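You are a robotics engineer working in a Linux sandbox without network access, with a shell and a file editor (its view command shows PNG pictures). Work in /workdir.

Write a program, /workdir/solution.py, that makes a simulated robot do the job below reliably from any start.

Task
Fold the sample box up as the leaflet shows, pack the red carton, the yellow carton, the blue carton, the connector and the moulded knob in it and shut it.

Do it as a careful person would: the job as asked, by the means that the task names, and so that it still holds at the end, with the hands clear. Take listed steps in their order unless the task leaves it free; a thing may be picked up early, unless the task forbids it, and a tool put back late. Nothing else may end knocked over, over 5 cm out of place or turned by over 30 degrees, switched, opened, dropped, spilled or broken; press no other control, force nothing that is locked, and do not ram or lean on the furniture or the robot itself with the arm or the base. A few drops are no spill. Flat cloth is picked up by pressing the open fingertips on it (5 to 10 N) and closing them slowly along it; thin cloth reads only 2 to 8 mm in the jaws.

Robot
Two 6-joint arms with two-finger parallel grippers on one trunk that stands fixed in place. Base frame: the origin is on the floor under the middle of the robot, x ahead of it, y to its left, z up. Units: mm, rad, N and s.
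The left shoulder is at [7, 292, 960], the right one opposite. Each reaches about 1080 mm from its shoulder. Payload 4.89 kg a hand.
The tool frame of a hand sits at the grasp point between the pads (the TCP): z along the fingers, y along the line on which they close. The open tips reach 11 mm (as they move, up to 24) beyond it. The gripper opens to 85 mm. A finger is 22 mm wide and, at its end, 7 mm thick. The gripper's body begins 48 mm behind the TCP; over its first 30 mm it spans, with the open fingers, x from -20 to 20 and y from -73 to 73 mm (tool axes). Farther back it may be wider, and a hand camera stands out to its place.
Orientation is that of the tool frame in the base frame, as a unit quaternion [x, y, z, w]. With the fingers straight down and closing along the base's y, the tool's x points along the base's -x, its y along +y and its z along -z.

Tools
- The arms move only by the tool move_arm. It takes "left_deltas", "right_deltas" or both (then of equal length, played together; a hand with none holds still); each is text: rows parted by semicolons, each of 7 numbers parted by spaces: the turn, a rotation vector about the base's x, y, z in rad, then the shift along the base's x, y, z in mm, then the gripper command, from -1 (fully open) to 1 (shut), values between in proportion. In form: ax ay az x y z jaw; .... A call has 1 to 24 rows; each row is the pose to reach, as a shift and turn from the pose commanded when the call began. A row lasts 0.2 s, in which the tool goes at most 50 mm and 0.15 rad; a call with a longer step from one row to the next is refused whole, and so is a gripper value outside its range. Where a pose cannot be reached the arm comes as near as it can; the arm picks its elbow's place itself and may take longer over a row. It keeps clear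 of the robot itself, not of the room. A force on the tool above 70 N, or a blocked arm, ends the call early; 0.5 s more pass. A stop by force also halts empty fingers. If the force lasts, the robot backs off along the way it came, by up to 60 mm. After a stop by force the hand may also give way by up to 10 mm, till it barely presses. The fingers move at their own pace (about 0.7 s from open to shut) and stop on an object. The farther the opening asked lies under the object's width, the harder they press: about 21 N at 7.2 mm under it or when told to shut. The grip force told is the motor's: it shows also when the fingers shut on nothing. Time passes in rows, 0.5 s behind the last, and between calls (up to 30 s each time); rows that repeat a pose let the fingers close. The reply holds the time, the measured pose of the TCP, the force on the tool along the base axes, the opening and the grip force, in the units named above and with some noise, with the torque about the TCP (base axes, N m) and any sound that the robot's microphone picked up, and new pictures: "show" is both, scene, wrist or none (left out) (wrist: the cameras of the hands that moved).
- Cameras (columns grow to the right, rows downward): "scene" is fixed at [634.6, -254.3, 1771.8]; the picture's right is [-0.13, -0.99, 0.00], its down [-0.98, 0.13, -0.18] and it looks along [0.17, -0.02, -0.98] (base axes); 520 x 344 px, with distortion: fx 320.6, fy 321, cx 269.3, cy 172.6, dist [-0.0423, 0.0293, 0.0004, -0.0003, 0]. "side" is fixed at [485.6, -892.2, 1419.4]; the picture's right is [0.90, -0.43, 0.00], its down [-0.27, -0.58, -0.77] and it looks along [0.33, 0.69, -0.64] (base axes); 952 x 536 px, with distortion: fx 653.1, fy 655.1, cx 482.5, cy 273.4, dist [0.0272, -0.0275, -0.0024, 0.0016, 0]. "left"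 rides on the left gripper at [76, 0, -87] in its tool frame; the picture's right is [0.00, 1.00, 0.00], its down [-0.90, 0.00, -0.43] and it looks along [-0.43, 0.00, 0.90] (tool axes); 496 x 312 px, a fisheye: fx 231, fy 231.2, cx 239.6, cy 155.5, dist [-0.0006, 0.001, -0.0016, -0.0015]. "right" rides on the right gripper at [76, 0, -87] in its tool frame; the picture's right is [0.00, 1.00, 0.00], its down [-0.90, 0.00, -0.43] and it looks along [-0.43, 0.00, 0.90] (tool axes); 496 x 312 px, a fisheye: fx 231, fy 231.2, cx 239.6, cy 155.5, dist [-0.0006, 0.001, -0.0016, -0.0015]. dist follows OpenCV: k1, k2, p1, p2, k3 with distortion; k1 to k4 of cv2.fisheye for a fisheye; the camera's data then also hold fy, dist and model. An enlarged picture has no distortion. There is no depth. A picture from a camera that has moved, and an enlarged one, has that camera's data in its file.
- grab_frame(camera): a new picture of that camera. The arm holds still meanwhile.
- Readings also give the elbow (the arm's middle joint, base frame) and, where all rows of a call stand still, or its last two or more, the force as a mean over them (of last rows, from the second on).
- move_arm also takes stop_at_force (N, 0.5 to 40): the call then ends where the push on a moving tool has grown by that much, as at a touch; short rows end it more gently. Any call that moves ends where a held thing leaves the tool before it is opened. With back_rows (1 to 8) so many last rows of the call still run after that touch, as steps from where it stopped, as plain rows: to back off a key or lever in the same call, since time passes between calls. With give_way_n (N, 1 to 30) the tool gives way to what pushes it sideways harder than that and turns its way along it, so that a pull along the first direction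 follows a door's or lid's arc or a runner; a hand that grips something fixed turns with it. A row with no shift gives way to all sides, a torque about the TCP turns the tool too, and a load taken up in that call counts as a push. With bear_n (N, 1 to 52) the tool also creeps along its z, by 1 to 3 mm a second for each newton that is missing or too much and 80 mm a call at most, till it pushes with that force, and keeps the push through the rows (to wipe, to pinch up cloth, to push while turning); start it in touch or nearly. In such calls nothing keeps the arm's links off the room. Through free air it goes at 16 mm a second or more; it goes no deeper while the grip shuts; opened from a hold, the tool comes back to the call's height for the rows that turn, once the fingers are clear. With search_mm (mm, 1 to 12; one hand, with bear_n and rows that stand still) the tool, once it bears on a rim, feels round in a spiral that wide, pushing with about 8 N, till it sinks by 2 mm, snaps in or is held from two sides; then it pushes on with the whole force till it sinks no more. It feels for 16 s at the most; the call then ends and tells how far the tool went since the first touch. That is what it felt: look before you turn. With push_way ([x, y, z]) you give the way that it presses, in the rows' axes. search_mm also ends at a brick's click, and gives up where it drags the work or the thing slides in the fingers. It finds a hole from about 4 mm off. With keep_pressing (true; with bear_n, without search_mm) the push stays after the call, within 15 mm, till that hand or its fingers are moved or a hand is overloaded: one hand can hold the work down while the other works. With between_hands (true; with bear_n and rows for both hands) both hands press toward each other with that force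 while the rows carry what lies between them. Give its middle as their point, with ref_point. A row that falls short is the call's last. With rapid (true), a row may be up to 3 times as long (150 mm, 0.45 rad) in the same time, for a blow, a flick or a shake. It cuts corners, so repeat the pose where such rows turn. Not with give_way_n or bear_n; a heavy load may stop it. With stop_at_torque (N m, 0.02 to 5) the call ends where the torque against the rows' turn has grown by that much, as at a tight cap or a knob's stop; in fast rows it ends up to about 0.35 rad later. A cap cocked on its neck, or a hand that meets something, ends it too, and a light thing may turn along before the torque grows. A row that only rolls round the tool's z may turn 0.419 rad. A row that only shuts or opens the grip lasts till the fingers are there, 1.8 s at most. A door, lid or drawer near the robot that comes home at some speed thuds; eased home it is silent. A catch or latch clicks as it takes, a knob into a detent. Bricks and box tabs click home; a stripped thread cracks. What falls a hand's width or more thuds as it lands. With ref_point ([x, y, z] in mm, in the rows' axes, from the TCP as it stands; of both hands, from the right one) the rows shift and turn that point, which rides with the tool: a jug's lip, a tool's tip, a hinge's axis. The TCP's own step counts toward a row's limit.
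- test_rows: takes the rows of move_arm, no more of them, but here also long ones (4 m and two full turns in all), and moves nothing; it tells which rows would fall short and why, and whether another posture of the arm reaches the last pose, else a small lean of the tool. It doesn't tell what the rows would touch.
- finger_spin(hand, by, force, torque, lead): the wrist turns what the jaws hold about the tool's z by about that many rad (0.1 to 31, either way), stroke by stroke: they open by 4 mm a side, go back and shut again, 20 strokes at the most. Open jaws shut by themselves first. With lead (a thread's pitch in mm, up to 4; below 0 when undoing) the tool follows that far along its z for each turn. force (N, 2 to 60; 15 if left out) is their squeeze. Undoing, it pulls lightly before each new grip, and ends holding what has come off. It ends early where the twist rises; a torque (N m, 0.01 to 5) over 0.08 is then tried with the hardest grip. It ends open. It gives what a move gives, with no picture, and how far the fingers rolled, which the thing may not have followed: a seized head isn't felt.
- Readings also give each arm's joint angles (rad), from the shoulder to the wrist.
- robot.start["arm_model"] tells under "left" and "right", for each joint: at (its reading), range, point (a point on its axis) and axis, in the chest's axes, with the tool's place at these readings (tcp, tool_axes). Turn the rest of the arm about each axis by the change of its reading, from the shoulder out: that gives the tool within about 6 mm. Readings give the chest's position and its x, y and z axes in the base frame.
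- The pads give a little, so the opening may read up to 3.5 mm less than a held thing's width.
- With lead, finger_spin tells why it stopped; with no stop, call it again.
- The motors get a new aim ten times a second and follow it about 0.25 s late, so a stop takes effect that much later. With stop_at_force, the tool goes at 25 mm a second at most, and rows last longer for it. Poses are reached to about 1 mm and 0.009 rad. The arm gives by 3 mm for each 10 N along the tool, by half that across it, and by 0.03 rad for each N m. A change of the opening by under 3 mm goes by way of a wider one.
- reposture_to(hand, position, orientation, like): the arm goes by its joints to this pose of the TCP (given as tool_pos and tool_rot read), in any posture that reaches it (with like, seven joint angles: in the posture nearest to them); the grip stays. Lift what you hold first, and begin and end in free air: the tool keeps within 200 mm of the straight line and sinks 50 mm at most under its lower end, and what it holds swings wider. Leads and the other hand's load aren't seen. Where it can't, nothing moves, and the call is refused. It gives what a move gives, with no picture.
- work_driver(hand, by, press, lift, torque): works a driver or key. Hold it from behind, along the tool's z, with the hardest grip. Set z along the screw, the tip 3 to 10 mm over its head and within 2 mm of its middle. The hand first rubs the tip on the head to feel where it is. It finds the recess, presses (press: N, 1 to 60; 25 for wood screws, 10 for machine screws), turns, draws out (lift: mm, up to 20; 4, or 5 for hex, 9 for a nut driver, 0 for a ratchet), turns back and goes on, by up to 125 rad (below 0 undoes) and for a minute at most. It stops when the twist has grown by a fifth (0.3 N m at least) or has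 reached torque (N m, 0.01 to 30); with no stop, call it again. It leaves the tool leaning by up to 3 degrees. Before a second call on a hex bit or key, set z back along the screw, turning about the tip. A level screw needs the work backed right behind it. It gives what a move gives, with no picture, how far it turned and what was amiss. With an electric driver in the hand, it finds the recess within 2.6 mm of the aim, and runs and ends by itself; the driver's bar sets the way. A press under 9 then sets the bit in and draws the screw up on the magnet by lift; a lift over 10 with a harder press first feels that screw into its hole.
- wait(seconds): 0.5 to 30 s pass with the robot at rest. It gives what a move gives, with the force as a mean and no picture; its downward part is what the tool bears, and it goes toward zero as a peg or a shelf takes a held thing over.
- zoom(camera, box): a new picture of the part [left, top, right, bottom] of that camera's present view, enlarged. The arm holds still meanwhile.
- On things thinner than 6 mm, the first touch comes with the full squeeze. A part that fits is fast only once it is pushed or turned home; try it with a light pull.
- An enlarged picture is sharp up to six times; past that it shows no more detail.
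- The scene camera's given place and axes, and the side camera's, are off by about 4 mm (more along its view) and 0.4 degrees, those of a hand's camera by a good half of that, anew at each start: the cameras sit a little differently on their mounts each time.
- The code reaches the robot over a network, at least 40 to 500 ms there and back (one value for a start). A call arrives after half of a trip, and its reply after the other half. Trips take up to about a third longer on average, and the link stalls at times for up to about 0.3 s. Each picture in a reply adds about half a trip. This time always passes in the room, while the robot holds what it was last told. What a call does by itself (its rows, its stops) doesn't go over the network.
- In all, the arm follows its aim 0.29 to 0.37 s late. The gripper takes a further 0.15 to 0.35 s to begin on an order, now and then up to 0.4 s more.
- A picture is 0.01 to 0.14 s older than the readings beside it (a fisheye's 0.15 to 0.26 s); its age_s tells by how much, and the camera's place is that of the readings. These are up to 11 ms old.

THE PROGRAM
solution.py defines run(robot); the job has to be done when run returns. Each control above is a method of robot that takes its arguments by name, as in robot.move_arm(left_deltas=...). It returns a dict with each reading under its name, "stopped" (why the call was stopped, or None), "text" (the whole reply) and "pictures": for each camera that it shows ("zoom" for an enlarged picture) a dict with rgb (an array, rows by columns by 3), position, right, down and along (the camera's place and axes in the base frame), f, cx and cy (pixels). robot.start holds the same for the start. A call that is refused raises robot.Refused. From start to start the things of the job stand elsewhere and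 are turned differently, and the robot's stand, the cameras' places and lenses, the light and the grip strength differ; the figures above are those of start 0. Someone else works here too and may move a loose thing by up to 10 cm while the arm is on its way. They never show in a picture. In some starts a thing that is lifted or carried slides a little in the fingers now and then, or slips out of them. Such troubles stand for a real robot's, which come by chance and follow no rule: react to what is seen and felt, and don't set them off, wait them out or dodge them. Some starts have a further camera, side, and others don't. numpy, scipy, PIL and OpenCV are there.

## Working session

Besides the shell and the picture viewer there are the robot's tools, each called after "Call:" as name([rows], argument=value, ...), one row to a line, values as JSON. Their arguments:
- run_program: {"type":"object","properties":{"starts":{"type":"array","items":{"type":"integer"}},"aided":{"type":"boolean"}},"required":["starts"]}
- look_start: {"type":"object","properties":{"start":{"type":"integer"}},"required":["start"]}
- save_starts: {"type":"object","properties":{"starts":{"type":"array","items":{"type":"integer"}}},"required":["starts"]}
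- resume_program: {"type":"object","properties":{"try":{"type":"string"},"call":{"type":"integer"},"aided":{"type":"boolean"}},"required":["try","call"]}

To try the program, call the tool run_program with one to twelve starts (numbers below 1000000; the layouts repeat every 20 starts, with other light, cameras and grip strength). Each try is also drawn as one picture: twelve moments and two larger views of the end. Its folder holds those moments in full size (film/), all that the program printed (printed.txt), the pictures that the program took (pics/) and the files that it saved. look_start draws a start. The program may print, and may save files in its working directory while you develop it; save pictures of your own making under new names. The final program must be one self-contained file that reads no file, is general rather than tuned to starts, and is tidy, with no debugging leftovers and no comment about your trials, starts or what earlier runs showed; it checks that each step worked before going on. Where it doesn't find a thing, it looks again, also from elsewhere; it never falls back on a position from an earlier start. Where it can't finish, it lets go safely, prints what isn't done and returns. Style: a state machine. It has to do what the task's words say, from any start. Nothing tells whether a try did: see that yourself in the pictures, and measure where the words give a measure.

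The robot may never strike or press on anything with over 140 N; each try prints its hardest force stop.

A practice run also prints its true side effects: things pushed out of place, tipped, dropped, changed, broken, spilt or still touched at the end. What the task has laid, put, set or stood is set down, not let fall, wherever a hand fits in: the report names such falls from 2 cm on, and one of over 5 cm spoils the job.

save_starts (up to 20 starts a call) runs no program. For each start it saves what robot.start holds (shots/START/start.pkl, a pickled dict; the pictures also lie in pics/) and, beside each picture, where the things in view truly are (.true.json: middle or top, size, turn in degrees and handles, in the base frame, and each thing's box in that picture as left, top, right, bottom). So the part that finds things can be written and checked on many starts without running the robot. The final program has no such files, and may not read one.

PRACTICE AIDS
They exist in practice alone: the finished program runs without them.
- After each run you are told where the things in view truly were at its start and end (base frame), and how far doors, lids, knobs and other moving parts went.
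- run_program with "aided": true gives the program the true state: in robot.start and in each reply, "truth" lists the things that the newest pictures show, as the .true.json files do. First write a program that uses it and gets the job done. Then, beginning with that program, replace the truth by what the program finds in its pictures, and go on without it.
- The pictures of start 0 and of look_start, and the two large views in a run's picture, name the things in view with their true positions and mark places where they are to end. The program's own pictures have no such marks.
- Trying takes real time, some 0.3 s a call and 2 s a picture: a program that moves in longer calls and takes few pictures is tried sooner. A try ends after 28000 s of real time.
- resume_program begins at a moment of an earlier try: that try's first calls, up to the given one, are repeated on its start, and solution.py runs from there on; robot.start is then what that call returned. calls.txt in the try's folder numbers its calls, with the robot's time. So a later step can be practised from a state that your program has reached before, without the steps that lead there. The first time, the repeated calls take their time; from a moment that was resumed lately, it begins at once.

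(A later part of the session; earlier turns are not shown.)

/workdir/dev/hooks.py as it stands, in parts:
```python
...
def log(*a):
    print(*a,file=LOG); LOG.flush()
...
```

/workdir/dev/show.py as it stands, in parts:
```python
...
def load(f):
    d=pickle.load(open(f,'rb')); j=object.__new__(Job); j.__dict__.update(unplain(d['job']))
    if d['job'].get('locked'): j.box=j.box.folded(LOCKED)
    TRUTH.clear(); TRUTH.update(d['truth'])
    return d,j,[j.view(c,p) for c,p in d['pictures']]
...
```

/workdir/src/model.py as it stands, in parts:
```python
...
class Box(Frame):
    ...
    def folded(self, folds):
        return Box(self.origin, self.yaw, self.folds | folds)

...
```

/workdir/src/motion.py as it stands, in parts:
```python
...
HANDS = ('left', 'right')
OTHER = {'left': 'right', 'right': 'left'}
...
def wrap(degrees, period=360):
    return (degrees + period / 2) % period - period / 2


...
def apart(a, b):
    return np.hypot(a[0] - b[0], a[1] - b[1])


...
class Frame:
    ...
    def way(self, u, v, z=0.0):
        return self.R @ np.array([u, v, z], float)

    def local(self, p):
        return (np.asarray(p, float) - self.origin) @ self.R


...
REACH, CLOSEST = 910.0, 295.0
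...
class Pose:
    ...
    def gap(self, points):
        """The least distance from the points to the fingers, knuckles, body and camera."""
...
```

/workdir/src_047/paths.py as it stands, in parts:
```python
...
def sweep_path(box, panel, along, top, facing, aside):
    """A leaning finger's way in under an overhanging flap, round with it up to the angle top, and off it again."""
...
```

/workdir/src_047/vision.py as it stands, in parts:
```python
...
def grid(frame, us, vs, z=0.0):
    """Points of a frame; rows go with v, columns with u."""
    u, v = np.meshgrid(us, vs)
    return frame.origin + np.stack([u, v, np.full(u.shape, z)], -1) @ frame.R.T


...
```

```bash
cd /workdir && d=$(ls -d runs/*|tail -1); echo $d; grep -A2 "## STOP" $d/log.txt | cut -c1-300 | head -60; grep "## R" $d/log.txt | sed 's/Ls89 Rs89 LF90 RF90//' | cut -c1-220
```

```text
runs/054_start11
## R start [-18.6  -4.8   6. ] [-12.1, 0.3, 39.5] [0.08, 0.08, 0.02] L [ 60.1 102.5 -43.8] [ 62.  102.5 -44.1] [0.1, 0.1, -1.0] Ls89 Rs89 LF90 LB79 RB76 fw89 wt84 iw95 tk47 Lw93 Rw94
## R 0 [-18.6  -5.    6. ] [-11.6, -0.3, 39.1] [0.09, 0.11, 0.07] L [ 59.4 100.9 -40.2] [ 62.  102.5 -40.1] [0.1, 0.4, -0.4] Ls89 Rs89 LF90 LB79 RB76 fw89 wt84 iw95 tk47 Lw93 Rw94
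## R 1 [-18.6  -5.1   6. ] [-11.3, 1.0, 37.5] [0.1, 0.11, 0.01] L [ 59.4 105.7 -28.5] [ 62.  106.4 -28. ] [-0.4, 2.2, 0.1] Ls89 Rs89 LF90 LB79 RB76 fw89 wt84 iw95 tk47 Lw93 Rw94
## R 2 [-18.7  -5.2   6. ] [-11.0, -0.4, 39.2] [0.11, 0.09, 0.04] L [ 60.3 107.5 -18.7] [ 62.  108.3 -16.9] [0.1, 1.3, -1.1] Ls89 Rs89 LF90 LB79 RB76 fw89 wt84 iw95 tk47 Lw93 Rw94
## R 3 [-18.7  -5.4   6. ] [-9.5, 0.1, 40.0] [0.06, 0.12, 0.07] L [ 60.1 107.8 -11.1] [ 62.  108.3 -10.7] [0.9, 1.9, -2.1] Ls89 Rs89 LF90 LB79 RB76 fw89 wt84 iw95 tk47 Lw93 Rw94
## R 4 [-18.7  -5.5   6. ] [-9.4, 0.1, 38.8] [0.1, 0.08, 0.06] L [ 60.  106.3  -6.8] [ 62.  107.5  -5.1] [0.6, 0.4, -4.3] Ls89 Rs89 LF90 LB79 RB76 fw89 wt84 iw95 tk47 Lw93 Rw94
## R 5 [-18.7  -5.7   6. ] [-9.5, -0.2, 39.2] [0.09, 0.03, -0.06] L [ 60.2 104.9  -2.1] [ 62.  105.7   0.3] [-1.1, 1.1, -6.7] Ls89 Rs89 LF90 LB79 RB77 fw89 wt84 iw95 tk47 Lw93 Rw94
## R 6 [-18.7  -6.2   5.9] [-8.3, 0.8, 37.7] [0.11, 0.08, -0.04] L [ 60.9 102.1   2.4] [ 62.  103.6   5. ] [-1.5, 1.6, -9.4] Ls88 Rs89 LF90 LB80 RB79 fw89 wt81 iw97 tk47 Lw93 Rw94
## R 7 [-18.7  -6.3   5.9] [-7.3, 0.0, 37.7] [0.11, 0.02, 0.05] L [ 59.9 101.2   8.9] [ 62.  101.3  10.1] [-1.0, 2.2, -2.5] Ls88 Rs89 LF90 LB82 RB82 fw89 wt81 iw98 tk47 Lw93 Rw94
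## R 8 [-18.8  -6.4   5.9] [-6.9, 0.1, 37.5] [0.11, 0.03, 0.0] L [60.3 99.  14.4] [62.  99.  15.3] [-0.9, 0.5, -3.7] Ls88 Rs89 LF90 LB84 RB84 fw89 wt81 iw98 tk47 Lw93 Rw94
## R 9 [-18.8  -6.5   5.9] [-7.1, 0.6, 37.5] [0.05, 0.02, 0.0] L [60.1 95.1 19.1] [62.  95.4 20.3] [-2.3, 0.3, -3.6] Ls88 Rs89 LF90 LB85 RB85 fw89 wt81 iw98 tk47 Lw93 Rw94
## R 10 [-18.8  -6.7   5.9] [-7.2, 1.0, 37.3] [0.1, -0.03, 0.02] L [59.7 92.1 23.9] [62.  92.  24.3] [-2.4, 0.9, -3.3] Ls88 Rs89 LF90 LB86 RB86 fw89 wt81 iw98 tk47 Lw93 Rw94
## R 11 [-18.8  -7.    5.9] [-6.9, 0.8, 36.7] [0.1, -0.02, 0.03] L [59.5 87.8 27.1] [62.  87.8 27.8] [-2.6, -1.0, -2.4] Ls88 Rs89 LF90 LB87 RB87 fw89 wt81 iw98 tk47 Lw93 Rw94
## R 12 [-18.8  -7.1   5.9] [-5.4, 0.5, 37.6] [0.1, 0.01, -0.04] L [59.5 83.1 29.3] [62.  83.1 30.7] [-2.4, 0.4, -0.8] Ls88 Rs89 LF90 LB88 RB88 fw89 wt81 iw98 tk47 Lw93 Rw94
## R 13 [-18.8  -7.3   5.9] [-6.3, 0.9, 36.8] [0.08, -0.05, -0.01] L [59.6 78.2 30.8] [62.  77.8 32.7] [-1.7, -0.8, -2.1] Ls88 Rs89 LF90 LB89 RB89 fw89 wt81 iw98 tk47 Lw93 Rw94
```

```bash
cd /workdir && n=$(grep -n -- "---- call.*shut" runs/051_start1/log.txt | head -1 | cut -d: -f1); tail -n +$n runs/051_start1/log.txt | sed 's/Ls8[89] Rs8[89] LF[89][09] RF[89][09] //g; s/LB[0-9]* RB[0-9]* //g; s/ q6 -\?[0-9]*//g; s/stops so far.*70 N//' | cut -c1-200 | head -90
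```

```text
## ---- call 244 t652 shut
245 move t 656.5 l p[573.2 -72.7 919.4] F[-0.6 -0.6  0.4] w0.0 r p[ 572.  -288.5  918.7] F[-1.6  1.1  0.7] w0.0  | fw89 wt78 iw101 bw40 tk43 Lw92 Rw92
## 245 look v105 q0.75 err [-0.1  0.1] -0.7 z739.6 | seen fw89 wt89 iw89 bw39 tk39 Lw93 Rw90 | true fw89 wt78 iw101 bw40 tk43 Lw92 Rw92 cpu0.2
246 move t 660.8 l p[ 409.6  156.6 1055.5] F[ 0.1 -0.5 -1. ] w0.0 r p[ 734.3 -181.9  801.7] F[-0.2  0.4 -0.9] w25.5  | fw89 wt78 iw101 tk43 Lw92 Rw92
## 246 guard v106 gain -2395 ok true shift [ 0.1 -0.1]
247 move t 663.4 r p[ 737.4 -182.4  765. ] F[-0.1 -0.8  1. ] w9.3  | fw90 wt78 iw102 tk43 Lw92 Rw92
248 move t 665.5 r p[ 820.3 -171.7  765. ] F[-0.4 -0.5  3.9] w9.3  | fw90 wt78 iw102 tk43 Lw92 Rw92
249 move t 667.8 r p[ 820.2 -171.9  765. ] F[0.2 0.3 0.1] w26.4  | fw90 wt77 iw102 tk43 Lw92 Rw92
250 move t 669.3 r p[ 820.3 -171.1  917.9] F[ 0.5  0.7 -0.7] w26.4  | fw90 wt77 iw102 tk43 Lw92 Rw92
## ---- call 250 t669 shut
251 move t 672.9 l p[655.1 -63.4 920.1] F[0.  0.1 0.8] w0.0 r p[ 652.  -280.2  918.8] F[-0.2 -0.2  0.1] w0.1  | fw90 wt77 iw102 bw39 tk43 Lw92 Rw92
## 251 look v107 q0.70 err [-0.4 -0.9] -0.7 z739.6 | seen fw89 wt89 iw89 bw39 tk38 Lw93 Rw90 | true fw90 wt77 iw102 bw39 tk43 Lw92 Rw92 cpu0.2
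252 move t 676.5 l p[ 820.5 -120.8  798.3] F[ 0.  -0.8  0.4] w30.6 r p[ 585.2 -167.2  918.1] F[-0.5  0.2 -0.5] w59.5  | fw90 wt77 iw102 bw39 tk43 Lw92 Rw92
## 252 guard v108 gain -1463 ok true shift [0.4 0.9]
253 move t 678.5 l p[ 819.9 -122.2  769.8] F[ 0.1 -0.6 -0.6] w9.6  | fw90 wt76 iw104 bw39 tk43 Lw92 Rw92
254 move t 683.8 r p[ 772.9 -171.6  864.3] F[ 5.3 -1.2 12.3] w52.7  | fw90 wt76 iw104 bw73 lid62 tk17 Lw92 Rw92
255 move t 686.1 l p[830.3 -33.4 819.4] F[ 0.  -0.7  0.8] w20.5  | fw90 wt75 iw103 bw74 lid62 tk16 Lw92 Rw92
256 move t 690.4 l p[652.7  31.4 800.3] F[ 0.   0.8 -0.9] w71.3 r p[ 792.8 -171.5  814.4] F[-0.6  1.   0.3] w60.4  | fw90 wt75 iw103 bw91 lid69 tk40 Lw92 Rw92
257 move t 692.5 l p[ 681.8 -149.2  770.6] F[-1.7 -1.2  0.2] w71.3  | fw90 wt75 iw103 bw91 lid68 tk42 Lw92 Rw92
258 move t 694.3 r p[ 791.  -170.5  811.4] F[1.  0.1 1.1] w55.2  | fw90 wt75 iw103 bw90 lid70 tk61 Lw92 Rw92
259 move t 695.6 r p[ 789.5 -171.   810.7] F[ 4.2 -1.2  1.7] w43.9  | fw90 wt75 iw103 bw89 lid72 tk84 Lw92 Rw92
260 move t 696.7 r p[ 789.3 -170.9  810.4] F[ 4.3 -0.4  1.6] w36.9  | fw90 wt75 iw103 bw87 lid72 tk96 Lw92 Rw92
261 move t 698.4 r p[ 788.  -170.7  811.2] F[ 4.1 -1.2  1.5] w30.5  | fw90 wt75 iw103 bw86 lid72 tk110 Lw92 Rw92
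262 move t 700.5 r p[ 790.  -170.6  800.7] F[4.7 0.7 1.4] w31.6  | fw90 wt75 iw103 bw86 lid78 tk110 Lw92 Rw92
263 move t 702.5 r p[ 791.7 -170.6  794.3] F[ 3.7 -0.3  0.5] w34.6  | fw90 wt75 iw103 bw87 lid81 tk104 Lw92 Rw92
264 move t 704.6 r p[ 789.6 -170.8  790. ] F[ 0.3 -0.5  3.3] w41.1  | fw90 wt76 iw103 bw87 lid86 tk100 Lw92 Rw92
## INJECT no press
265 move t 705.7 r p[ 791.5 -174.8  810.7] F[2.8 1.2 0.7] w39.0 stopped in row 3 (right hand): the held thing left the tool; the commanded pose is now the measured one | fw90 wt76 iw103 bw84 lid74 tk8
266 move t 707.4 r p[ 786.1 -331.7  913.2] F[ 0.2  0.2 -0.8] w40.0  | fw90 wt76 iw103 bw57 lid49 tk60 Lw91 Rw91
267 move t 709.4 l p[649.9  29.9 869. ] F[ 0.   0.7 -0.4] w71.3  | fw90 wt76 iw103 bw51 lid48 tk60 Lw91 Rw91
268 wait t 713.9 l p[650.2  30.1 869. ] F[ 0.6  0.1 -0.1] w71.3 r p[ 786.1 -331.   912.8] F[-0.6 -0.9  0.6] w40.0  | fw90 wt76 iw103 bw51 lid48 tk60 Lw91 Rw91
## ---- call 268 t714 shut
269 move t 717.6 l p[718.4 -63.5 899.4] F[-0.4 -0.5  0.4] w0.0 r p[ 716.5 -278.1  899.2] F[-0.3 -0.8  0.5] w0.0  | fw90 wt76 iw103 bw51 lid48 tk60 Lw91 Rw91
## 269 look v109 q0.43 err [ 0.1 21. ] -0.0 z739.6 | seen fw89 wt89 iw89 bw106 lid62 tk57 Lw93 Rw90 | true fw90 wt76 iw103 bw51 lid48 tk60 Lw91 Rw91 cpu3.1
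270 move t 724.4 l p[ 413.   155.1 1056. ] F[ 0.1  0.  -0.1] w0.0 r p[ 791.3 -205.9  825.9] F[ 0.5 -0.7 -0.4] w48.3  | fw90 wt76 iw103 bw48 lid47 tk60 Lw91 Rw91
## 270 guard v110 gain -1 ok true shift [  8. -20.]
271 move t 728.4 r p[ 795.1 -209.6  784.9] F[-1.1  0.   0. ] w51.5  | fw90 wt76 iw103 lid47 tk60 Lw91 Rw91
272 wait t 732.0 l p[ 412.9  155.2 1056.1] F[0.  0.4 0.2] w0.0 r p[ 795.1 -209.7  784.9] F[0.1 0.  0.3] w51.5  | fw90 wt76 iw103 lid47 tk60 Lw91 Rw91
273 move t 733.9 r p[ 756.  -366.1  911.2] F[-0.5  0.8 -0.7] w51.5  | fw90 wt76 iw103 bw47 lid44 tk58 Lw91 Rw91
## ---- call 273 t734 shut
274 move t 737.4 l p[716.5 -90.1 898.2] F[-0.3  0.5 -0.1] w0.0 r p[ 716.5 -308.1  898.8] F[ 0.1 -0.3  0.3] w0.0  | fw90 wt76 iw103 bw47 lid44 tk58 Lw91 Rw91
## 274 look v111 q0.54 err [ 0.6 -1.3] -0.8 z739.6 | seen fw89 wt89 iw89 bw46 lid45 tk56 Lw93 Rw90 | true fw90 wt76 iw103 bw47 lid44 tk58 Lw91 Rw91 cpu3.4
275 move t 745.2 l p[ 416.   155.  1054.4] F[-0.4 -0.1 -0.5] w0.0 r p[ 835.4 -214.3  804. ] F[-0.7 -0.7  0.8] w25.5  | fw90 wt76 iw103 bw47 lid44 tk58 Lw91 Rw91
## 275 guard v112 gain -1455 ok true shift [-0.6  1.3]
276 move t 747.7 r p[ 835.5 -215.   763.2] F[-0.2 -1.2 -0.1] w9.4  | fw90 wt76 iw104 lid44 tk58 Lw91 Rw91
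277 move t 749.2 r p[ 817.7 -172.   764. ] F[ 0.6  0.7 -0.2] w9.4  | fw90 wt76 iw104 lid44 tk58 Lw91 Rw91
278 move t 751.8 r p[ 817.9 -172.2  763.5] F[-0.6 -0.1  0.9] w26.3  | fw90 wt76 iw103 lid44 tk58 Lw91 Rw91
279 move t 753.5 r p[ 817.2 -172.6  952. ] F[-0.7 -0.3  0.1] w26.3  | fw90 wt76 iw103 bw46 lid44 tk58 Lw91 Rw91
## ---- call 279 t754 shut
280 move t 757.0 l p[702.5 -63.  952.2] F[ 0.   0.  -0.1] w0.0 r p[ 703.6 -278.7  951.6] F[-0.4  0.3  0.6] w0.1  | fw90 wt76 iw103 bw46 lid44 tk58 Lw91 Rw91
## 280 look v113 q0.61 err [ 0.5 -0.4] 0.2 z739.6 | seen fw89 wt89 iw89 bw45 lid46 tk56 Lw93 Rw90 | true fw90 wt76 iw103 bw46 lid44 tk58 Lw91 Rw91 cpu0.2
281 move t 760.8 l p[ 813.8 -121.1  799.3] F[ 0.1  0.2 -0.2] w30.2 r p[ 674.2 -170.8  949.4] F[-0.3  0.4  1. ] w60.4  | fw90 wt76 iw103 bw46 lid44 tk58 Lw91 Rw91
## 281 guard v114 gain -1007 ok true shift [-0.5  0.4]
282 move t 762.8 l p[ 818.7 -122.   770.1] F[ 0.3 -0.4 -0.8] w9.5  | fw90 wt76 iw105 bw45 lid44 tk58 Lw91 Rw91
283 move t 766.9 r p[ 764.3 -171.   860.7] F[-12.5  -3.4  10.6] w51.2  | fw91 wt75 iw106 bw69 lid64 tk58 Lw89 Rw89
284 move t 769.2 l p[829.3 -31.2 820. ] F[ 0.  -0.3  0.3] w19.9  | fw91 wt74 iw105 bw73 lid61 tk58 Lw88 Rw89
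285 move t 773.3 l p[644.4  27.8 799.5] F[ 0.  -0.1 -0.3] w70.7 r p[ 789.5 -170.2  816.5] F[ 0.9 -0.9  3.6] w65.1  | fw91 wt74 iw105 bw73 lid62 tk129 Lw88 Rw89
286 move t 775.5 l p[ 679.2 -151.9  769.1] F[0.2 0.6 0.2] w70.7  | fw91 wt74 iw105 bw72 lid62 tk129 Lw88 Rw89
287 move t 776.6 r p[ 788.5 -170.3  816.4] F[1.7 2.3 9.5] w59.9  | fw90 wt74 iw105 bw74 lid62 tk135 Lw88 Rw89
288 move t 777.9 r p[ 787.4 -170.2  817.5] F[ 0.1  1.7 12.1] w52.7  | fw90 wt74 iw105 bw76 lid63 tk148 Lw88 Rw89
289 move t 779.6 r p[ 785.3 -170.3  817.5] F[ 0.1  0.5 13.6] w48.3  | fw90 wt74 iw105 bw77 lid63 tk159 Lw88 Rw89
290 move t 781.3 r p[ 785.  -170.6  818.2] F[ 1.2  0.2 14.3] w44.3  | fw90 wt74 iw105 bw77 lid63 tk162 Lw88 Rw89
291 move t 782.9 r p[ 791.1 -170.6  811.8] F[ 5.7  0.  18.7] w46.4  | fw90 wt74 iw105 bw80 lid67 tk165 Lw90 Rw90
292 move t 784.2 r p[ 790.5 -170.7  800.4] F[ 3.7  0.8 10.3] w56.7  | fw90 wt74 iw105 bw83 lid71 tk161 Lw89 Rw89
293 move t 786.1 r p[ 789.4 -170.9  796.9] F[ 2.2 -1.   7.6] w66.1  | fw90 wt74 iw105 bw80 lid72 tk154 Lw89 Rw89
294 move t 787.8 r p[ 795.  -170.9  792. ] F[ 2.4 -0.6  7.1] w75.6  | fw90 wt74 iw105 bw82 lid68 tk137 Lw89 Rw89
295 wait t 791.4 l p[ 679.5 -151.4  769.4] F[-0.7  0.4 -0.5] w70.7 r p[ 794.8 -170.5  791.6] F[ 2.5 -0.2  6.1] w75.2  | fw90 wt74 iw105 bw83 lid68 tk132 Lw89 Rw89
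296 move t 792.8 r p[ 796.1 -218.1  839.9] F[0.3 1.7 1.5] w53.7 stopped in row 5 (right hand): the held thing left the tool; the commanded pose is now the measured one | Ls90 Rs89 LF90 RF90 fw90 wt74 
297 move t 794.5 r p[ 795.7 -329.3  908.9] F[0.1 0.  0.7] w51.5  | Ls90 Rs90 LF90 RF90 fw90 wt74 iw105 bw51 lid48 tk96 Lw89 Rw89
298 move t 796.4 l p[646.   29.9 868.1] F[ 0.   0.7 -0.2] w70.7  | Ls90 Rs90 LF90 RF90 fw90 wt74 iw105 bw51 lid48 tk96 Lw89 Rw89
299 wait t 801.0 l p[646.2  30.2 868. ] F[-0.6  1.   0.2] w70.7 r p[ 796.  -329.   908.7] F[ 0.   0.7 -1.2] w51.5  | Ls90 Rs90 LF90 RF90 fw90 wt74 iw105 bw51 lid48 tk96 Lw89 Rw89
## ---- call 299 t801 shut
300 move t 804.8 l p[717.3 -61.5 899.2] F[0.4 1.3 0.3] w0.0 r p[ 715.4 -276.3  897. ] F[ 0.3  0.1 -0.1] w0.0  | Ls90 Rs90 LF90 RF90 fw90 wt74 iw105 bw51 lid48 tk96 Lw89 Rw89
## 300 look v115 q0.54 err [ 0.4 -0.4] 0.1 z739.6 | seen fw89 wt89 iw89 bw49 lid50 tk86 Lw93 Rw90 | true Ls90 Rs90 LF90 RF90 fw90 wt74 iw105 bw51 lid48 tk96 Lw89 Rw89 cpu3.6
301 move t 812.4 l p[ 411.5  154.7 1054.1] F[-0.6 -0.1 -0.3] w0.0 r p[ 885.5 -202.   801.8] F[-0.4  0.2  0.4] w26.5  | Ls90 Rs90 LF90 RF90 fw90 wt74 iw105 bw51 lid48 tk96 Lw89 Rw89
## 301 guard v116 gain -1903 ok true shift [-0.4  0.4]
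302 move t 814.9 r p[ 887.6 -200.3  765.2] F[ 0.1 -1.1  0.6] w9.5  | Ls90 Rs90 LF90 RF90 fw90 wt74 iw107 lid48 tk96 Lw89 Rw89
303 move t 816.6 r p[ 818.7 -169.4  765.4] F[ 0.7 -0.2  0.1] w9.5  | Ls90 Rs90 LF90 RF90 fw90 wt74 iw107 lid48 tk96 Lw89 Rw89
304 move t 819.0 r p[ 818.5 -169.7  765.6] F[-0.3 -0.5 -0.5] w26.7  | Ls90 Rs90 LF90 RF90 fw90 wt73 iw105 lid48 tk96 Lw89 Rw89
305 move t 820.5 r p[ 818.3 -169.2  934.4] F[ 0.8 -0.4  0.1] w26.7  | Ls90 Rs90 LF90 RF90 fw90 wt73 iw105 bw49 lid48 tk95 Lw89 Rw89
## ---- call 305 t820 shut
306 move t 824.0 l p[702.4 -61.7 933.9] F[-0.3 -0.2 -0.4] w0.0 r p[ 703.3 -281.4  933.7] F[0.2 0.9 0.5] w0.0  | Ls90 Rs90 LF90 RF90 fw90 wt73 iw105 bw49 lid48 tk95 Lw89 Rw89
## 306 look v117 q0.64 err [-0.3 -0.5] -0.6 z739.6 | seen fw89 wt89 iw89 bw50 lid50 tk86 Lw93 Rw90 | true Ls90 Rs90 LF90 RF90 fw90 wt73 iw105 bw49 lid48 tk95 Lw89 Rw89 cpu0.2
307 move t 827.8 l p[ 820.7 -122.6  800.4] F[-0.2  0.4  0.8] w30.1 r p[ 692.4 -170.9  933. ] F[-0.7 -0.2 -0.1] w60.0  | Ls90 Rs90 LF90 RF90 fw90 wt73 iw105 bw49 lid48 tk95 Lw89 Rw89
## 307 guard v118 gain -737 ok true shift [0.2 0.5]
308 move t 829.7 l p[ 819.2 -122.7  770.3] F[-1.1 -0.2  0.7] w9.7  | Ls90 Rs90 LF90 RF90 fw90 wt73 iw107 bw50 lid48 tk95 Lw89 Rw89
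309 move t 833.2 r p[ 769.9 -170.7  858.9] F[-1.1  1.4  4.5] w50.2  | Ls90 Rs90 LF90 RF90 fw90 wt73 iw107 bw74 lid62 tk95 Lw89 Rw91
310 move t 835.5 l p[829.9 -34.5 818.6] F[-0.2 -0.3 -0.6] w20.6  | Ls90 Rs90 LF90 RF90 fw90 wt73 iw105 bw74 lid62 tk95 Lw89 Rw93
311 move t 839.7 l p[651.1  30.1 799.9] F[0.7 0.4 0.2] w70.9 r p[ 793.  -171.1  815.4] F[ 0.7 -0.4  0.8] w61.3  | Ls90 Rs90 LF90 RF90 fw90 wt73 iw105 bw84 lid74 tk95 Lw89 Rw89
312 move t 841.8 l p[ 681.5 -148.8  769.7] F[-1.7  0.2  0.7] w70.9  | Ls90 Rs90 LF90 RF90 fw90 wt73 iw105 bw83 lid74 tk95 Lw89 Rw89
```

```bash
cd /workdir && cat > dev/shutlog.py <<'E'
import sys,re
for d in sys.argv[1:]:
    L=[l for l in open(d+'/log.txt')]
    idx=[i for i,l in enumerate(L) if '---- call' in l and l.split()[-1]=='shut']
    if not idx: continue
    T=[l for l in L[idx[0]:] if not l.startswith('##')]
    for i,l in enumerate(T):
        if re.search(r' l p.* w(7[01])\.\d.* r p|r p.* w7[01]\.\d',l) and ' move ' in l and i>3 and not re.search(r'w7[01]\.\d',T[i-1]) and not re.search(r'w7[01]\.\d',T[i-2]):
            def f(x): return ' '.join(re.findall(r'F\[[^\]]*\]',x)[-1:]).replace('  ',' ')+' '+' '.join(re.findall(r'\b(?:bw|lid|tk|Lw|Rw)\d+',x.split('|')[-1]))
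            print(d[5:],' > '.join([f(T[i-2]),f(T[i]),' '.join(re.findall(r'\b(?:bw|lid|tk)\d+',T[i+5].split('|')[-1])) if i+5<len(T) else '']))
E
python3 dev/shutlog.py runs/04[12]_* runs/051_* | cut -c1-200; python3 dev/shutlog.py runs/047_* runs/044_* | cut -c1-80
```

```text
041_start101 F[-0.7 0.2 2.1] bw91 lid42 tk46 Lw92 Rw91 > F[-0.3 0.5 1.7] bw90 lid67 tk53 Lw92 Rw91 > bw86 lid73 tk104
041_start104 F[-0.7 -0.1 1.4] bw91 lid42 tk50 Lw92 Rw89 > F[0.2 0.2 0.9] bw90 lid66 tk54 Lw92 Rw88 > bw87 lid72 tk112
041_start106 F[0.2 1.4 2.3] bw90 lid43 tk42 Lw89 Rw92 > F[-0.6 0.3 1.3] bw90 lid66 tk51 Lw89 Rw91 > bw87 lid71 tk106
041_start110 F[-0.4 -0.3 3. ] bw90 lid42 tk49 Lw89 Rw90 > F[-0.5 -0.4 1.7] bw90 lid67 tk52 Lw89 Rw90 > bw86 lid73 tk113
041_start14 F[ 0.1 -0.2 2.5] bw91 lid41 tk54 Lw88 Rw92 > F[0.2 0. 1.9] bw91 lid67 tk55 Lw88 Rw87 > bw86 lid74 tk120
041_start15 F[-1.  0.6 3.8] bw91 lid42 tk51 Lw87 Rw94 > F[ 0.4 -0.2 0.2] bw90 lid66 tk56 Lw87 Rw92 > bw87 lid72 tk107
042_start103 F[-0.3 0.1 2.1] bw91 lid41 tk49 Lw89 Rw90 > F[0. 0.3 0.8] bw90 lid65 tk56 Lw89 Rw90 > bw89 lid68 tk118
042_start105 F[-1.1 2.8 2.1] bw91 lid42 tk50 Lw92 Rw91 > F[0. 0.1 0.9] bw90 lid67 tk54 Lw92 Rw91 > bw87 lid72 tk114
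042_start11 F[-0.6 1.2 2.2] bw90 lid41 tk63 Lw93 Rw90 > F[-0.4 -1.2 1.2] bw91 lid65 tk63 Lw93 Rw90 > bw89 lid67 tk125
042_start12 F[-1.1 -0.3 0.5] bw90 lid42 tk50 Lw91 Rw88 > F[ 0.3 -0.3 1.6] bw90 lid66 tk56 Lw91 Rw88 > bw84 lid71 tk124
042_start13 F[ 0. -0.6 2.5] bw90 lid42 tk48 Lw90 Rw90 > F[0. 0.2 1. ] bw90 lid68 tk51 Lw90 Rw88 > bw86 lid73 tk112
042_start16 F[-0.8 -0.6 0.8] bw90 lid42 tk49 Lw91 Rw93 > F[ 0.7 -1.  1.3] bw90 lid67 tk54 Lw91 Rw86 > bw87 lid72 tk112
042_start17 F[-1.1 -0.8 2.6] bw90 lid43 tk45 Lw90 Rw91 > F[-1.1 -0.2 1.1] bw90 lid68 tk52 Lw90 Rw89 > bw87 lid71 tk113
042_start18 F[-1.7 -0.6 3.4] bw90 lid43 tk46 Lw92 Rw91 > F[-0.1 -0.6 0.7] bw91 lid67 tk52 Lw92 Rw89 > bw87 lid72 tk110
042_start19 F[ 7.9 -1.1 17.7] bw73 lid62 tk17 Lw92 Rw90 > F[ 0.3 -1.3 0.8] bw90 lid68 tk42 Lw91 Rw90 > bw87 lid73 tk120
042_start9 F[0.5 0.4 0.8] bw82 lid54 tk42 Lw88 Rw89 > F[0.7 0.2 2.2] bw90 lid66 tk53 Lw88 Rw89 > bw86 lid71 tk113
051_start1 F[ 5.3 -1.2 12.3] bw73 lid62 tk17 Lw92 Rw92 > F[-0.6 1.  0.3] bw91 lid69 tk40 Lw92 Rw92 > bw86 lid72 tk110
051_start1 F[-12.5 -3.4 10.6] bw69 lid64 tk58 Lw89 Rw89 > F[ 0.9 -0.9 3.6] bw73 lid62 tk129 Lw88 Rw89 > bw77 lid63 tk162
051_start1 F[-1.1 1.4 4.5] bw74 lid62 tk95 Lw89 Rw91 > F[ 0.7 -0.4 0.8] bw84 lid74 tk95 Lw89 Rw89 > bw83 lid73 tk132
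051_start11 F[-1.1 -0.9 1.9] bw91 lid41 tk52 Lw93 Rw94 > F[ 0.3 -0.2 2.2] bw90 lid66 tk60 Lw93 Rw94 > bw90 lid68 tk71
051_start2 F[-0.9 -0.6 2.9] bw90 lid43 tk47 Lw90 Rw89 > F[-0.6 -0.3 -0.1] bw90 lid67 tk52 Lw88 Rw89 > bw87 lid72 tk111
051_start2 F[2.3 0.4 0.5] bw84 lid74 tk86 Lw88 Rw89 > F[ 0.  0.5 -0.8] bw51 lid48 tk64 Lw88 Rw89 > bw57 lid68 tk69
051_start2 F[-0.9 0.2 -0.2] bw76 lid62 tk63 Lw90 Rw89 > F[-0.8 0.2 1.1] bw84 lid74 tk63 Lw88 Rw89 > bw84 lid80 tk107
051_start3 F[-1.2 0.4 2.9] bw90 lid42 tk48 Lw91 Rw91 > F[0.4 0.2 1.6] bw90 lid66 tk52 Lw91 Rw89 > bw90 lid69 tk69
051_start3 F[-1. -1.7 3.9] bw73 lid61 tk44 Lw89 Rw89 > F[ 0. -0.8 0.9] bw83 lid74 tk44 Lw89 Rw89 > bw84 lid75 tk107
051_start4 F[-1.6 1.2 2.4] bw91 lid40 tk58 Lw88 Rw89 > F[-0.2 -0.7 1.7] bw90 lid65 tk63 Lw88 Rw86 > bw87 lid72 tk109
051_start4 F[-1.2 -1.7 2.9] bw76 lid62 tk59 Lw89 Rw90 > F[-0.6 -0.2 0.4] bw84 lid75 tk59 Lw88 Rw86 > bw84 lid75 tk107
051_start5 F[-0.7 -0.7 1.5] bw90 lid42 tk58 Lw90 Rw95 > F[0.9 0. 1.2] bw90 lid65 tk58 Lw90 Rw92 > bw89 lid69 tk72
051_start5 F[-4.4 -2.  5.5] bw71 lid63 tk97 Lw89 Rw89 > F[-1.2 -0.6 0.9] bw83 lid73 tk97 Lw89 Rw89 > bw83 lid72 tk131
047_start208 F[-0.2 0.5 2.1]  > F[-0.1 -0.6 0.6]  > 
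047_start211 F[-1.1 1.3 0.4]  > F[ 0.6 -0.1 1. ]  > 
047_start212 F[-0.4 -0.4 1.3]  > F[-0.6 0.1 1.8]  > 
047_start213 F[-0.8 0.3 3.4]  > F[ 0.3 -0.2 0.6]  > 
047_start214 F[-2.4 -0.9 3.8]  > F[-0.2 -0.7 0.7]  > 
047_start215 F[ 4.4 -0.3 12.8]  > F[ 0.3 -0.3 1.1]  > 
047_start218 F[ 5.4 -0.4 11.6]  > F[-0.1 0.3 0.4]  > 
047_start219 F[-1.  0.2 2.2]  > F[ 1.1 -1.  1.7]  > 
047_start242 F[-0.3 0.1 2.3]  > F[-0.3 0.1 -0.2]  > 
047_start262 F[ 0.1 -0.3 1.3]  > F[ 0.2 -0.8 -0.3]  > 
044_start200 F[-0.6 -0.2 0.4]  > F[0.7 0. 1. ]  > 
044_start201 F[-0.8 -0.4 3.2]  > F[0.1 0.6 1.2]  > 
044_start204 F[ 0.7 -1.3 19.1]  > F[ 0.9 -0.2 0.6]  > 
044_start205 F[-1. -0.8 3.8]  > F[-0.6 -0.8 1. ]  > 
044_start206 F[-1.1 0.6 1.1]  > F[ 0. -0.7 0.6]  > 
044_start207 F[ 2.4 -0.9 13.1]  > F[0.1 0.5 1.1]  > 
044_start209 F[-0.5 -0.5 3.1]  > F[0.5 0.2 0.4]  > 
044_start210 F[-0.9 0.4 3.6]  > F[ 0. -0.2 1.4]  > 
```

```bash
cd /workdir && grep -n -B12 -A3 "passed its limit" runs/051_start2/log.txt | sed 's/Ls8[89] Rs8[89] LF[89][09] RF[89][09] //g; s/LB[0-9]* RB[0-9]* //g; s/ q6 -\?[0-9]*//g; s/stops so far.*70 N//; s/(the readings.*|/|/' | cut -c1-210 | head -50; for r in runs/051_* runs/042_*; do echo -n "$r "; grep -A3 -- "---- call.*front_wall" $r/log.txt | grep "look" | head -1 | sed 's/.*true//; s/cpu.*//'; done
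```

```text
216-141 move t 413.2 l p[539.7 326.9 742.9] F[-6.5 -3.6 39.5] w0.0  | fw89 wt86 iw93 Lw51
217-142 move t 418.2 r p[561.  230.2 754. ] F[ 3.  -3.2  2.6] w0.0  | fw89 wt86 iw93 Lw151
218-143 wait t 423.0 l p[539.8 327.  742.9] F[-6.2 -2.8 38.5] w0.0 r p[560.8 230.4 753.8] F[ 2.7 -3.1  2.6] w0.0  | fw89 wt86 iw93 Lw152
219-144 move t 425.8 r p[580.7 207.3 810.9] F[-0.1  0.2 -0.9] w0.0  | fw89 wt86 iw93 Lw88
220-145 move t 428.3 l p[538.5 327.  831.2] F[-0.6 -0.1 -1.1] w0.0 r p[582.6 206.5 850.7] F[ 0.7 -0.2 -0.9] w0.0  | fw89 wt86 iw93 Lw88
221-## ---- call 145 t428 lid_flaps
222-146 move t 432.2 l p[499.  397.7 899.6] F[-0.1 -0.3  0.4] w0.0 r p[648.1 243.7 898.9] F[0.1 0.6 0.3] w0.0  | fw89 wt86 iw93 Lw88
223-## 146 look v46 q0.71 err [ 0.1 -0.4] 0.3 z739.7 | seen fw89 wt89 iw89 Lw81 | true fw89 wt86 iw93 Lw88 cpu0.2
224-147 move t 437.0 l p[436.8 377.8 757.2] F[-0.3 -0.3 -0.2] w0.0 r p[571.8 288.7 793.5] F[0.1 0.4 0.3] w0.0  | fw89 wt86 iw93 Lw88
225-## 147 guard v47 gain -2511 ok true shift [-0.1  0.4]
226-148 move t 438.9 r p[570.2 289.1 748.7] F[-0.5 -0.5  0.5] w0.0  | fw89 wt86 iw93 Lw88
227-149 move t 440.9 r p[570.1 289.4 742.9] F[-8.9 -8.7 36.6] w0.0  | fw89 wt86 iw93 Lw88
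228:150 move t 442.3 l p[433.8 381.3 723.5] F[-10.    1.8   8.2] w0.0 stopped in row 4 (left hand): the force on the tool passed its limit at 78 N | fw89 wt86 iw93 Lw88
229:## SETBACK Setback('stopped in row 4 (left hand): the force on the tool passed its limit at 78 N (the readings are from after the stop); the commanded pose is now the measured one') [1682, 1303, 1188, 1717,
230-151 move t 444.5 l p[411.4 414.3 777.5] F[-0.3  0.1  0.2] w0.0  stops so far: 1, the hardest at 78 N | fw89 wt86 iw93 Lw88
231-152 move t 446.2 r p[588.4 269.6 798.4] F[ 0.1  0.7 -0.7] w0.0  stops so far: 1, the hardest at 78 N | fw89 wt86 iw93 Lw88
232-153 move t 447.5 l p[409.7 413.6 849.5] F[0.3 0.3 0.7] w0.0 r p[587.4 268.6 849.3] F[ 0.5 -0.4  0.4] w0.0  stops so far: 1, the hardest at 78 N | fw89 wt86 iw93 Lw88
233-## ---- call 153 t448 lid_flaps
234-154 move t 451.4 l p[500.  399.2 901.2] F[-0.4 -0.4  0.1] w0.0 r p[650.1 244.4 899.2] F[ 0.4  0.4 -0.5] w0.0  stops so far: 1, the hardest at 78 N | fw89 wt86 iw93 Lw88
235-## 154 look v48 q0.73 err [-0.1  0.2] 0.3 z739.7 | seen fw89 wt89 iw89 Lw81 | true fw89 wt86 iw93 Lw88 cpu0.3
236-155 move t 456.3 l p[438.2 379.8 754.1] F[-0.7 -0.6 -1.5] w0.0 r p[571.6 289.4 793.5] F[ 0.   0.1 -0.6] w0.0  stops so far: 1, the hardest at 78 N | fw89 wt86 iw93 Lw88
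237-## 155 guard v49 gain -2594 ok true shift [ 0.1 -0.2]
238-156 move t 458.2 r p[572.  289.2 749.2] F[-0.9 -0.5  0.2] w0.0  stops so far: 1, the hardest at 78 N | fw89 wt86 iw93 Lw88
239-157 move t 460.3 r p[571.8 289.2 743. ] F[-9.3 -7.6 36.3] w0.0  stops so far: 1, the hardest at 78 N | fw89 wt86 iw93 Lw88
240:158 move t 461.7 l p[435.1 380.5 728.8] F[-8.5 -0.5  3.5] w0.6 stopped in row 3 (left hand): the force on the tool passed its limit at 70 N | fw89 wt86 iw93 Lw88
241:## SETBACK Setback('stopped in row 3 (left hand): the force on the tool passed its limit at 70 N (the readings are from after the stop); the commanded pose is now the measured one') [1682, 1303, 1188, 1717,
242-159 move t 463.4 l p[413.5 416.3 785.1] F[ 0.1 -0.4 -1.1] w0.1  stops so far: 2, the hardest at 78 N | fw89 wt86 iw93 Lw88
243-160 move t 465.1 r p[588.6 268.8 797.3] F[0.5 0.7 0.4] w0.0  stops so far: 2, the hardest at 78 N | fw89 wt86 iw93 Lw88
244-161 move t 466.4 l p[412.  415.9 853.1] F[-0.3  0.4 -0.9] w0.1 r p[587.2 268.9 847.9] F[-0.5 -1.   0.1] w0.0  stops so far: 2, the hardest at 78 N | fw89 wt86 iw93 Lw88
runs/051_start1  Ls76 Rs81 LF79 RF78 LB80 RB79 
runs/051_start11  Ls75 Rs76 LF79 RF76 LB79 RB76 
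runs/051_start2  Ls81 Rs76 LF80 RF80 LB81 RB79 
runs/051_start3  Ls77 Rs77 LF80 RF80 LB81 RB81 
runs/051_start4  Ls77 Rs81 LF77 RF78 LB81 RB79 
runs/051_start5  Ls76 Rs76 LF78 RF78 LB80 RB80 
runs/042_start102 runs/042_start103  Ls76 Rs81 LF81 RF78 LB85 RB82 
runs/042_start105  Ls76 Rs82 LF80 RF78 LB82 RB81 
runs/042_start11  Ls75 Rs79 LF80 RF77 LB80 RB80 
runs/042_start12  Ls78 Rs81 LF82 RF77 LB82 RB80 
runs/042_start13  Ls76 Rs81 LF77 RF77 LB80 RB82 
runs/042_start16  Ls77 Rs82 LF78 RF78 LB80 RB80 
runs/042_start17  Ls77 Rs81 LF77 RF78 LB82 RB81 
runs/042_start18  Ls76 Rs81 LF79 RF78 LB80 RB79 
runs/042_start19  Ls77 Rs80 LF78 RF77 LB82 RB80 
runs/042_start8  Ls77 Rs82 LF81 RF79 LB78 RB80 
runs/042_start9  Ls76 Rs81 LF79 RF78 LB81 RB82 
```

```bash
cd /workdir && sed -n 245,262p runs/051_start2/log.txt | sed 's/Ls8[89] Rs8[89] LF[89][09] RF[89][09] //g; s/LB[0-9]* RB[0-9]* //g; s/ q6 -\?[0-9]*//g; s/stops so far.*N//; s/(the readings.*|/|/' | cut -c1-210; cat > dev/t_wing.py <<'E'
import sys,glob,pickle
src=''.join(open('/workdir/src/%s.py'%n).read() for n in('motion','model','vision','paths','job'))
exec(src)
def unplain(x):
    if isinstance(x,tuple) and len(x)==3 and isinstance(x[0],str) and x[0]=='@':
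        o=object.__new__(globals()[x[1]]); o.__dict__.update({k:unplain(v) for k,v in x[2].items()}); return o
    if type(x) is dict: return {k:unplain(v) for k,v in x.items()}
    return x
np.set_printoptions(precision=1,suppress=True,linewidth=200)
base={'left':np.array([60,420,960.]),'right':np.array([60,-420,960.])}
if __name__=='__main__':
  for d in sys.argv[1:]:
    for f in sorted(glob.glob(d+'/s*_lid_flaps.pkl'))[2:3]+sorted(glob.glob(d+'/s*_sides.pkl'))[-1:]:
        name,st,aims=pickle.load(open(f,'rb')); st=unplain(st); box,edge=st['box'],st['edge']
        out=[]
        for hand in HANDS:
            s=int(np.sign((base[hand]-base[OTHER[hand]])@box.way(1,0)))
            panel,kw=(('wing',s),dict(along=193,top=170)) if name=='lid_flaps' else (('side',s),dict(along=-47,top=147))
            for degrees in range(0,21,2):
                hover,arc,off=sweep_path(box.folded({panel:0}),panel,aside=edge.way(0,degrees),facing=edge.yaw-90,**kw)
                if min(apart(p.wrist,base[hand]) for p in arc)>CLOSEST: break
            pts=grid(edge,np.arange(-400,400,4.),[0,4,8,16,30]).reshape(-1,3)
            out.append('%s lean %d gap %.1f z %.0f'%(hand,degrees,min(p.gap(pts) for p in arc),arc[0].tip[2]))
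        print(f[5:],edge.local(box.origin)[1].round(1),round(wrap(box.yaw-edge.yaw,180),1),out)
E
python3 dev/t_wing.py runs/051_start2 runs/047_start2[46]2 runs/044_start202 runs/047_start21[1-9]
```

```text
## ---- call 161 t466 lid_flaps
162 move t 470.3 l p[501.5 400.6 900.7] F[-0.5  0.3  0.4] w0.1 r p[652.3 245.1 900.5] F[ 0.7  0.  -0.6] w0.0   | fw89 wt86 iw93 Lw88
## 162 look v50 q0.78 err [0.3 0.4] -0.6 z739.7 | seen fw89 wt89 iw89 Lw81 | true fw89 wt86 iw93 Lw88 cpu0.3
163 move t 476.6 l p[716.3 439.7 801.6] F[0.1 0.1 0.9] w26.1 r p[336.5 -76.9 975.6] F[-0.1  0.9  0.2] w0.0   | fw89 wt86 iw93 Lw88
## 163 guard v51 gain -1980 ok true shift [-0.3 -0.4]
164 move t 479.3 l p[716.1 441.3 764. ] F[ 0.7 -0.2  2.4] w9.6   | fw89 wt86 iw95 Lw88
165 move t 480.8 l p[717.  436.6 764.2] F[ 0.4 -0.2 -0.2] w9.6   | fw89 wt86 iw95 Lw88
166 move t 483.2 l p[716.8 436.7 763.8] F[-0.4  0.4 -0.1] w25.7   | fw89 wt84 iw95 Lw88
167 move t 484.5 l p[717.2 435.3 847.5] F[ 0.2  0.1 -0.9] w25.7   | fw89 wt84 iw95 Lw88
## ---- call 167 t484 lid_flaps
168 move t 489.4 l p[510.4 382.5 901.4] F[0.4 0.7 0.5] w0.2 r p[660.2 229.  902.6] F[ 0.3  0.5 -0.7] w0.0   | fw89 wt84 iw95 Lw88
## 168 look v52 q0.78 err [-0.8  0.2] -0.5 z739.7 | seen fw89 wt89 iw89 Lw81 | true fw89 wt84 iw95 Lw88 cpu0.2
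169 move t 494.2 l p[445.8 348.5 755.6] F[-0.3  0.6  0.2] w0.2 r p[589.3 273.8 791. ] F[ 0.   0.5 -0.2] w0.0   | fw89 wt84 iw95 Lw88
## 169 guard v53 gain -2137 ok true shift [ 0.8 -0.2]
170 move t 495.9 r p[590.1 272.7 749. ] F[-0.5  0.5  0.1] w0.0   | fw89 wt84 iw95 Lw88
171 move t 498.0 r p[590.1 272.9 742.6] F[-9.7 -8.2 38.8] w0.0   | fw89 wt84 iw95 Lw88
172 move t 503.1 l p[492.1 302.  753.9] F[-3.3  2.8  3.5] w0.2   | fw89 wt84 iw95 Lw88 Rw153
173 wait t 508.1 l p[492.4 301.9 753.8] F[-2.4  1.4  4. ] w0.2 r p[590.6 273.1 742.8] F[-7.4 -8.2 37.7] w0.0   | fw89 wt84 iw95 Lw88 Rw154
051_start2/s145_lid_flaps.pkl 166.7 -5.2 ['left lean 4 gap 0.0 z 706', 'right lean 0 gap 16.1 z 706']
051_start2/s049_sides.pkl 12.1 0.6 ['left lean 10 gap 3.9 z 707', 'right lean 0 gap 12.9 z 707']
047_start242/s107_lid_flaps.pkl 164.2 -0.1 ['left lean 8 gap 0.0 z 706', 'right lean 0 gap 9.0 z 707']
047_start242/s034_sides.pkl 8.6 -3.7 ['left lean 8 gap 0.0 z 706', 'right lean 0 gap 24.2 z 706']
047_start262/s108_lid_flaps.pkl 164.8 -0.3 ['left lean 8 gap 0.0 z 706', 'right lean 0 gap 8.8 z 707']
047_start262/s035_sides.pkl 9.4 -3.4 ['left lean 8 gap 0.0 z 706', 'right lean 0 gap 24.0 z 706']
044_start202/s109_lid_flaps.pkl 166.1 0.2 ['left lean 10 gap 0.0 z 707', 'right lean 0 gap 6.2 z 707']
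044_start202/s035_sides.pkl 6.6 -3.7 ['left lean 10 gap 0.0 z 706', 'right lean 0 gap 24.3 z 706']
047_start211/s107_lid_flaps.pkl 164.5 0.2 ['left lean 0 gap 9.1 z 707', 'right lean 0 gap 7.8 z 707']
047_start211/s033_sides.pkl 11.8 0.7 ['left lean 0 gap 17.1 z 707', 'right lean 0 gap 12.7 z 707']
047_start212/s128_lid_flaps.pkl 167.2 0.3 ['left lean 0 gap 6.5 z 707', 'right lean 0 gap 5.0 z 707']
047_start212/s055_sides.pkl 11.0 -0.3 ['left lean 0 gap 14.9 z 707', 'right lean 0 gap 16.8 z 707']
047_start213/s112_lid_flaps.pkl 168.3 -0.0 ['left lean 0 gap 4.6 z 707', 'right lean 0 gap 4.8 z 707']
047_start213/s038_sides.pkl 11.9 0.0 ['left lean 0 gap 15.2 z 707', 'right lean 0 gap 15.0 z 707']
047_start214/s113_lid_flaps.pkl 165.3 -0.4 ['left lean 0 gap 6.4 z 707', 'right lean 0 gap 8.6 z 707']
047_start214/s039_sides.pkl 11.8 0.2 ['left lean 0 gap 15.7 z 707', 'right lean 0 gap 14.5 z 707']
047_start215/s123_lid_flaps.pkl 166.8 0.5 ['left lean 0 gap 7.4 z 707', 'right lean 0 gap 4.6 z 707']
047_start215/s050_sides.pkl 11.1 0.1 ['left lean 0 gap 16.1 z 707', 'right lean 0 gap 15.7 z 707']
047_start216/s107_lid_flaps.pkl 165.9 0.1 ['left lean 0 gap 7.4 z 707', 'right lean 0 gap 6.7 z 707']
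047_start216/s033_sides.pkl 4.8 0.5 ['left lean 0 gap 23.4 z 707', 'right lean 0 gap 20.6 z 707']
047_start218/s105_lid_flaps.pkl 166.6 -0.2 ['left lean 0 gap 5.7 z 707', 'right lean 0 gap 7.0 z 707']
047_start218/s033_sides.pkl 11.2 -0.1 ['left lean 0 gap 15.5 z 707', 'right lean 0 gap 16.0 z 707']
047_start219/s105_lid_flaps.pkl 164.1 0.1 ['left lean 0 gap 9.1 z 707', 'right lean 0 gap 8.6 z 707']
047_start219/s032_sides.pkl 10.7 2.8 ['left lean 0 gap 23.2 z 706', 'right lean 0 gap 7.0 z 706']
```

```bash
cd /workdir && grep -n -B14 -A12 "passed its limit" runs/047_start212/log.txt | sed 's/stops so far.*N//; s/(the readings.*|/|/' | cut -c1-230 | head -40; tail -12 runs/048_start212/log.txt | cut -c1-200
```

```text
21-## 11 search v8 scene q0.28 blue carton [ 738.3 -463.6  739.3] size (42, 30, 17) 
22-## 11 search v9 left q0.27 blue carton [ 738.4 -463.8  739.3] size (42, 30, 17) 
23-## 11 search v10 right q0.53 blue carton [ 737.7 -463.1  739.3] size (42, 30, 17) 
24-## 11 search v11 scene q0.44 connector [775.8  20.4 739.3] size (46, 18, 17) 
25-## 11 search v12 left q0.00 connector none
26-## 11 search v13 right q0.03 connector [619.8 106.9 739.3] size (46, 18, 17) 
27-## 11 search v14 scene q0.86 moulded knob [896.3 -25.6 739.3] size (32, 32, 16) 
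28-## 11 search v15 left q0.78 moulded knob [896.3 -24.6 739.3] size (32, 32, 16) 
29-## 11 search v16 right q0.21 moulded knob [ 750.2 -427.5  739.3] size (32, 32, 16) 
30-## ---- call 11 t31 make_room edge [ 591.2 -260.5  739.3] -90.0 (np.float64(-362.0), np.float64(344.0))
31-12 move t 39.3 l p[ 890.7 -170.7  796. ] F[-0.8 -0.4  0.2] w0.0 q6 -73 r p[ 849.  -378.8  794.7] F[ 1.  -0.3 -0.6] w0.1 q6 -85  | 
32-## 12 guard v17 gain -2203 ok true shift 
33-13 move t 40.9 l p[ 891.1 -169.9  749. ] F[0.3 0.1 0.5] w0.0 q6 -74 r p[ 849.7 -377.5  752.4] F[-0.4  0.5 -0.3] w0.1 q6 -85  | 
34-14 move t 43.0 l p[ 891.1 -170.4  745.2] F[-5.2  3.2 19.8] w0.0 q6 -74 r p[ 849.7 -377.6  742.3] F[-4.6 -0.6 18.9] w0.1 q6 -85  | 
35:15 move t 48.3 l p[ 751.7 -107.   746.5] F[-1.7 -0.2  3.6] w0.0 q6 -65 r p[ 684.8 -293.3  742.9] F[ 0.4 -0.9  1. ] w0.1 q6 -92 stopped in row 23 (right hand): the force on the tool passed its limit at 70 N | 
36:## SETBACK Setback('stopped in row 23 (right hand): the force on the tool passed its limit at 70 N (the readings are from after the stop); the commanded pose is now the measured one') [1648, 1085, 1105, 252]
37-16 move t 49.8 l p[737.3 -93.5 784.8] F[ 0.3  0.  -0.2] w0.0 q6 -65   | 
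38-17 move t 51.3 r p[ 684.6 -293.4  788.3] F[ 0.3  0.5 -0.4] w0.1 q6 -92   | 
39-18 move t 52.6 l p[736.9 -93.1 848.2] F[ 1.3 -0.1 -0.8] w0.0 q6 -65 r p[ 683.9 -292.4  849.6] F[ 0.6 -0.2  0. ] w0.1 q6 -92   | 
40-## ---- call 18 t53 make_room edge [ 591.2 -260.5  739.3] -90.0 (np.float64(-362.0), np.float64(344.0))
41-19 move t 55.8 l p[685.4 -84.2 795.6] F[ 0.5 -0.5  0.6] w0.0 q6 -61 r p[ 685.3 -294.3  793.9] F[-0.3  0.3  0.5] w0.1 q6 -91   | 
42-## 19 guard v18 gain 620 MOVED true shift 
43-## SETBACK Setback('the box seems to have moved') [1648, 1085, 1101, 978]
44-20 move t 57.6 l p[685.1 -83.4 841.4] F[-0.3 -0.4  0.8] w0.0 q6 -61   | 
45-21 move t 59.1 r p[ 684.9 -295.6  839.3] F[-0.7  0.2  1.3] w0.1 q6 -91   | 
46-22 move t 60.2 l p[685.6 -83.1 850.3] F[ 0.  -0.6  0.3] w0.0 q6 -61 r p[ 685.4 -295.   850.3] F[0.  0.1 0.2] w0.1 q6 -91   | 
47-## ---- call 22 t60 make_room edge [ 591.2 -260.5  739.3] -90.0 (np.float64(-362.0), np.float64(344.0))
48-23 move t 62.6 l p[686.2 -82.5 795.3] F[ 0.4 -0.6  0. ] w0.0 q6 -61 r p[ 684.8 -293.9  793.9] F[0.2 0.6 0.3] w0.1 q6 -91   | 
    return f(s)
  File "solution.py", line 1085, in make_room
    self.drag(frames)
    ~~~~~~~~~^^^^^^^^
  File "solution.py", line 1105, in drag
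    arms.move({h: path[1:] for h, path in paths.items()}, step=10, bear_n=20, push_way=[0, 0, -1])
    ~~~~~~~~~^^^^^^^^^^^^^^^^^^^^^^^^^^^^^^^^^^^^^^^^^^^^^^^^^^^^^^^^^^^^^^^^^^^^^^^^^^^^^^^^^^^^^
  File "solution.py", line 1678, in _move
    raise Halt()
<run_path>.Halt

## end call 16 t48
```

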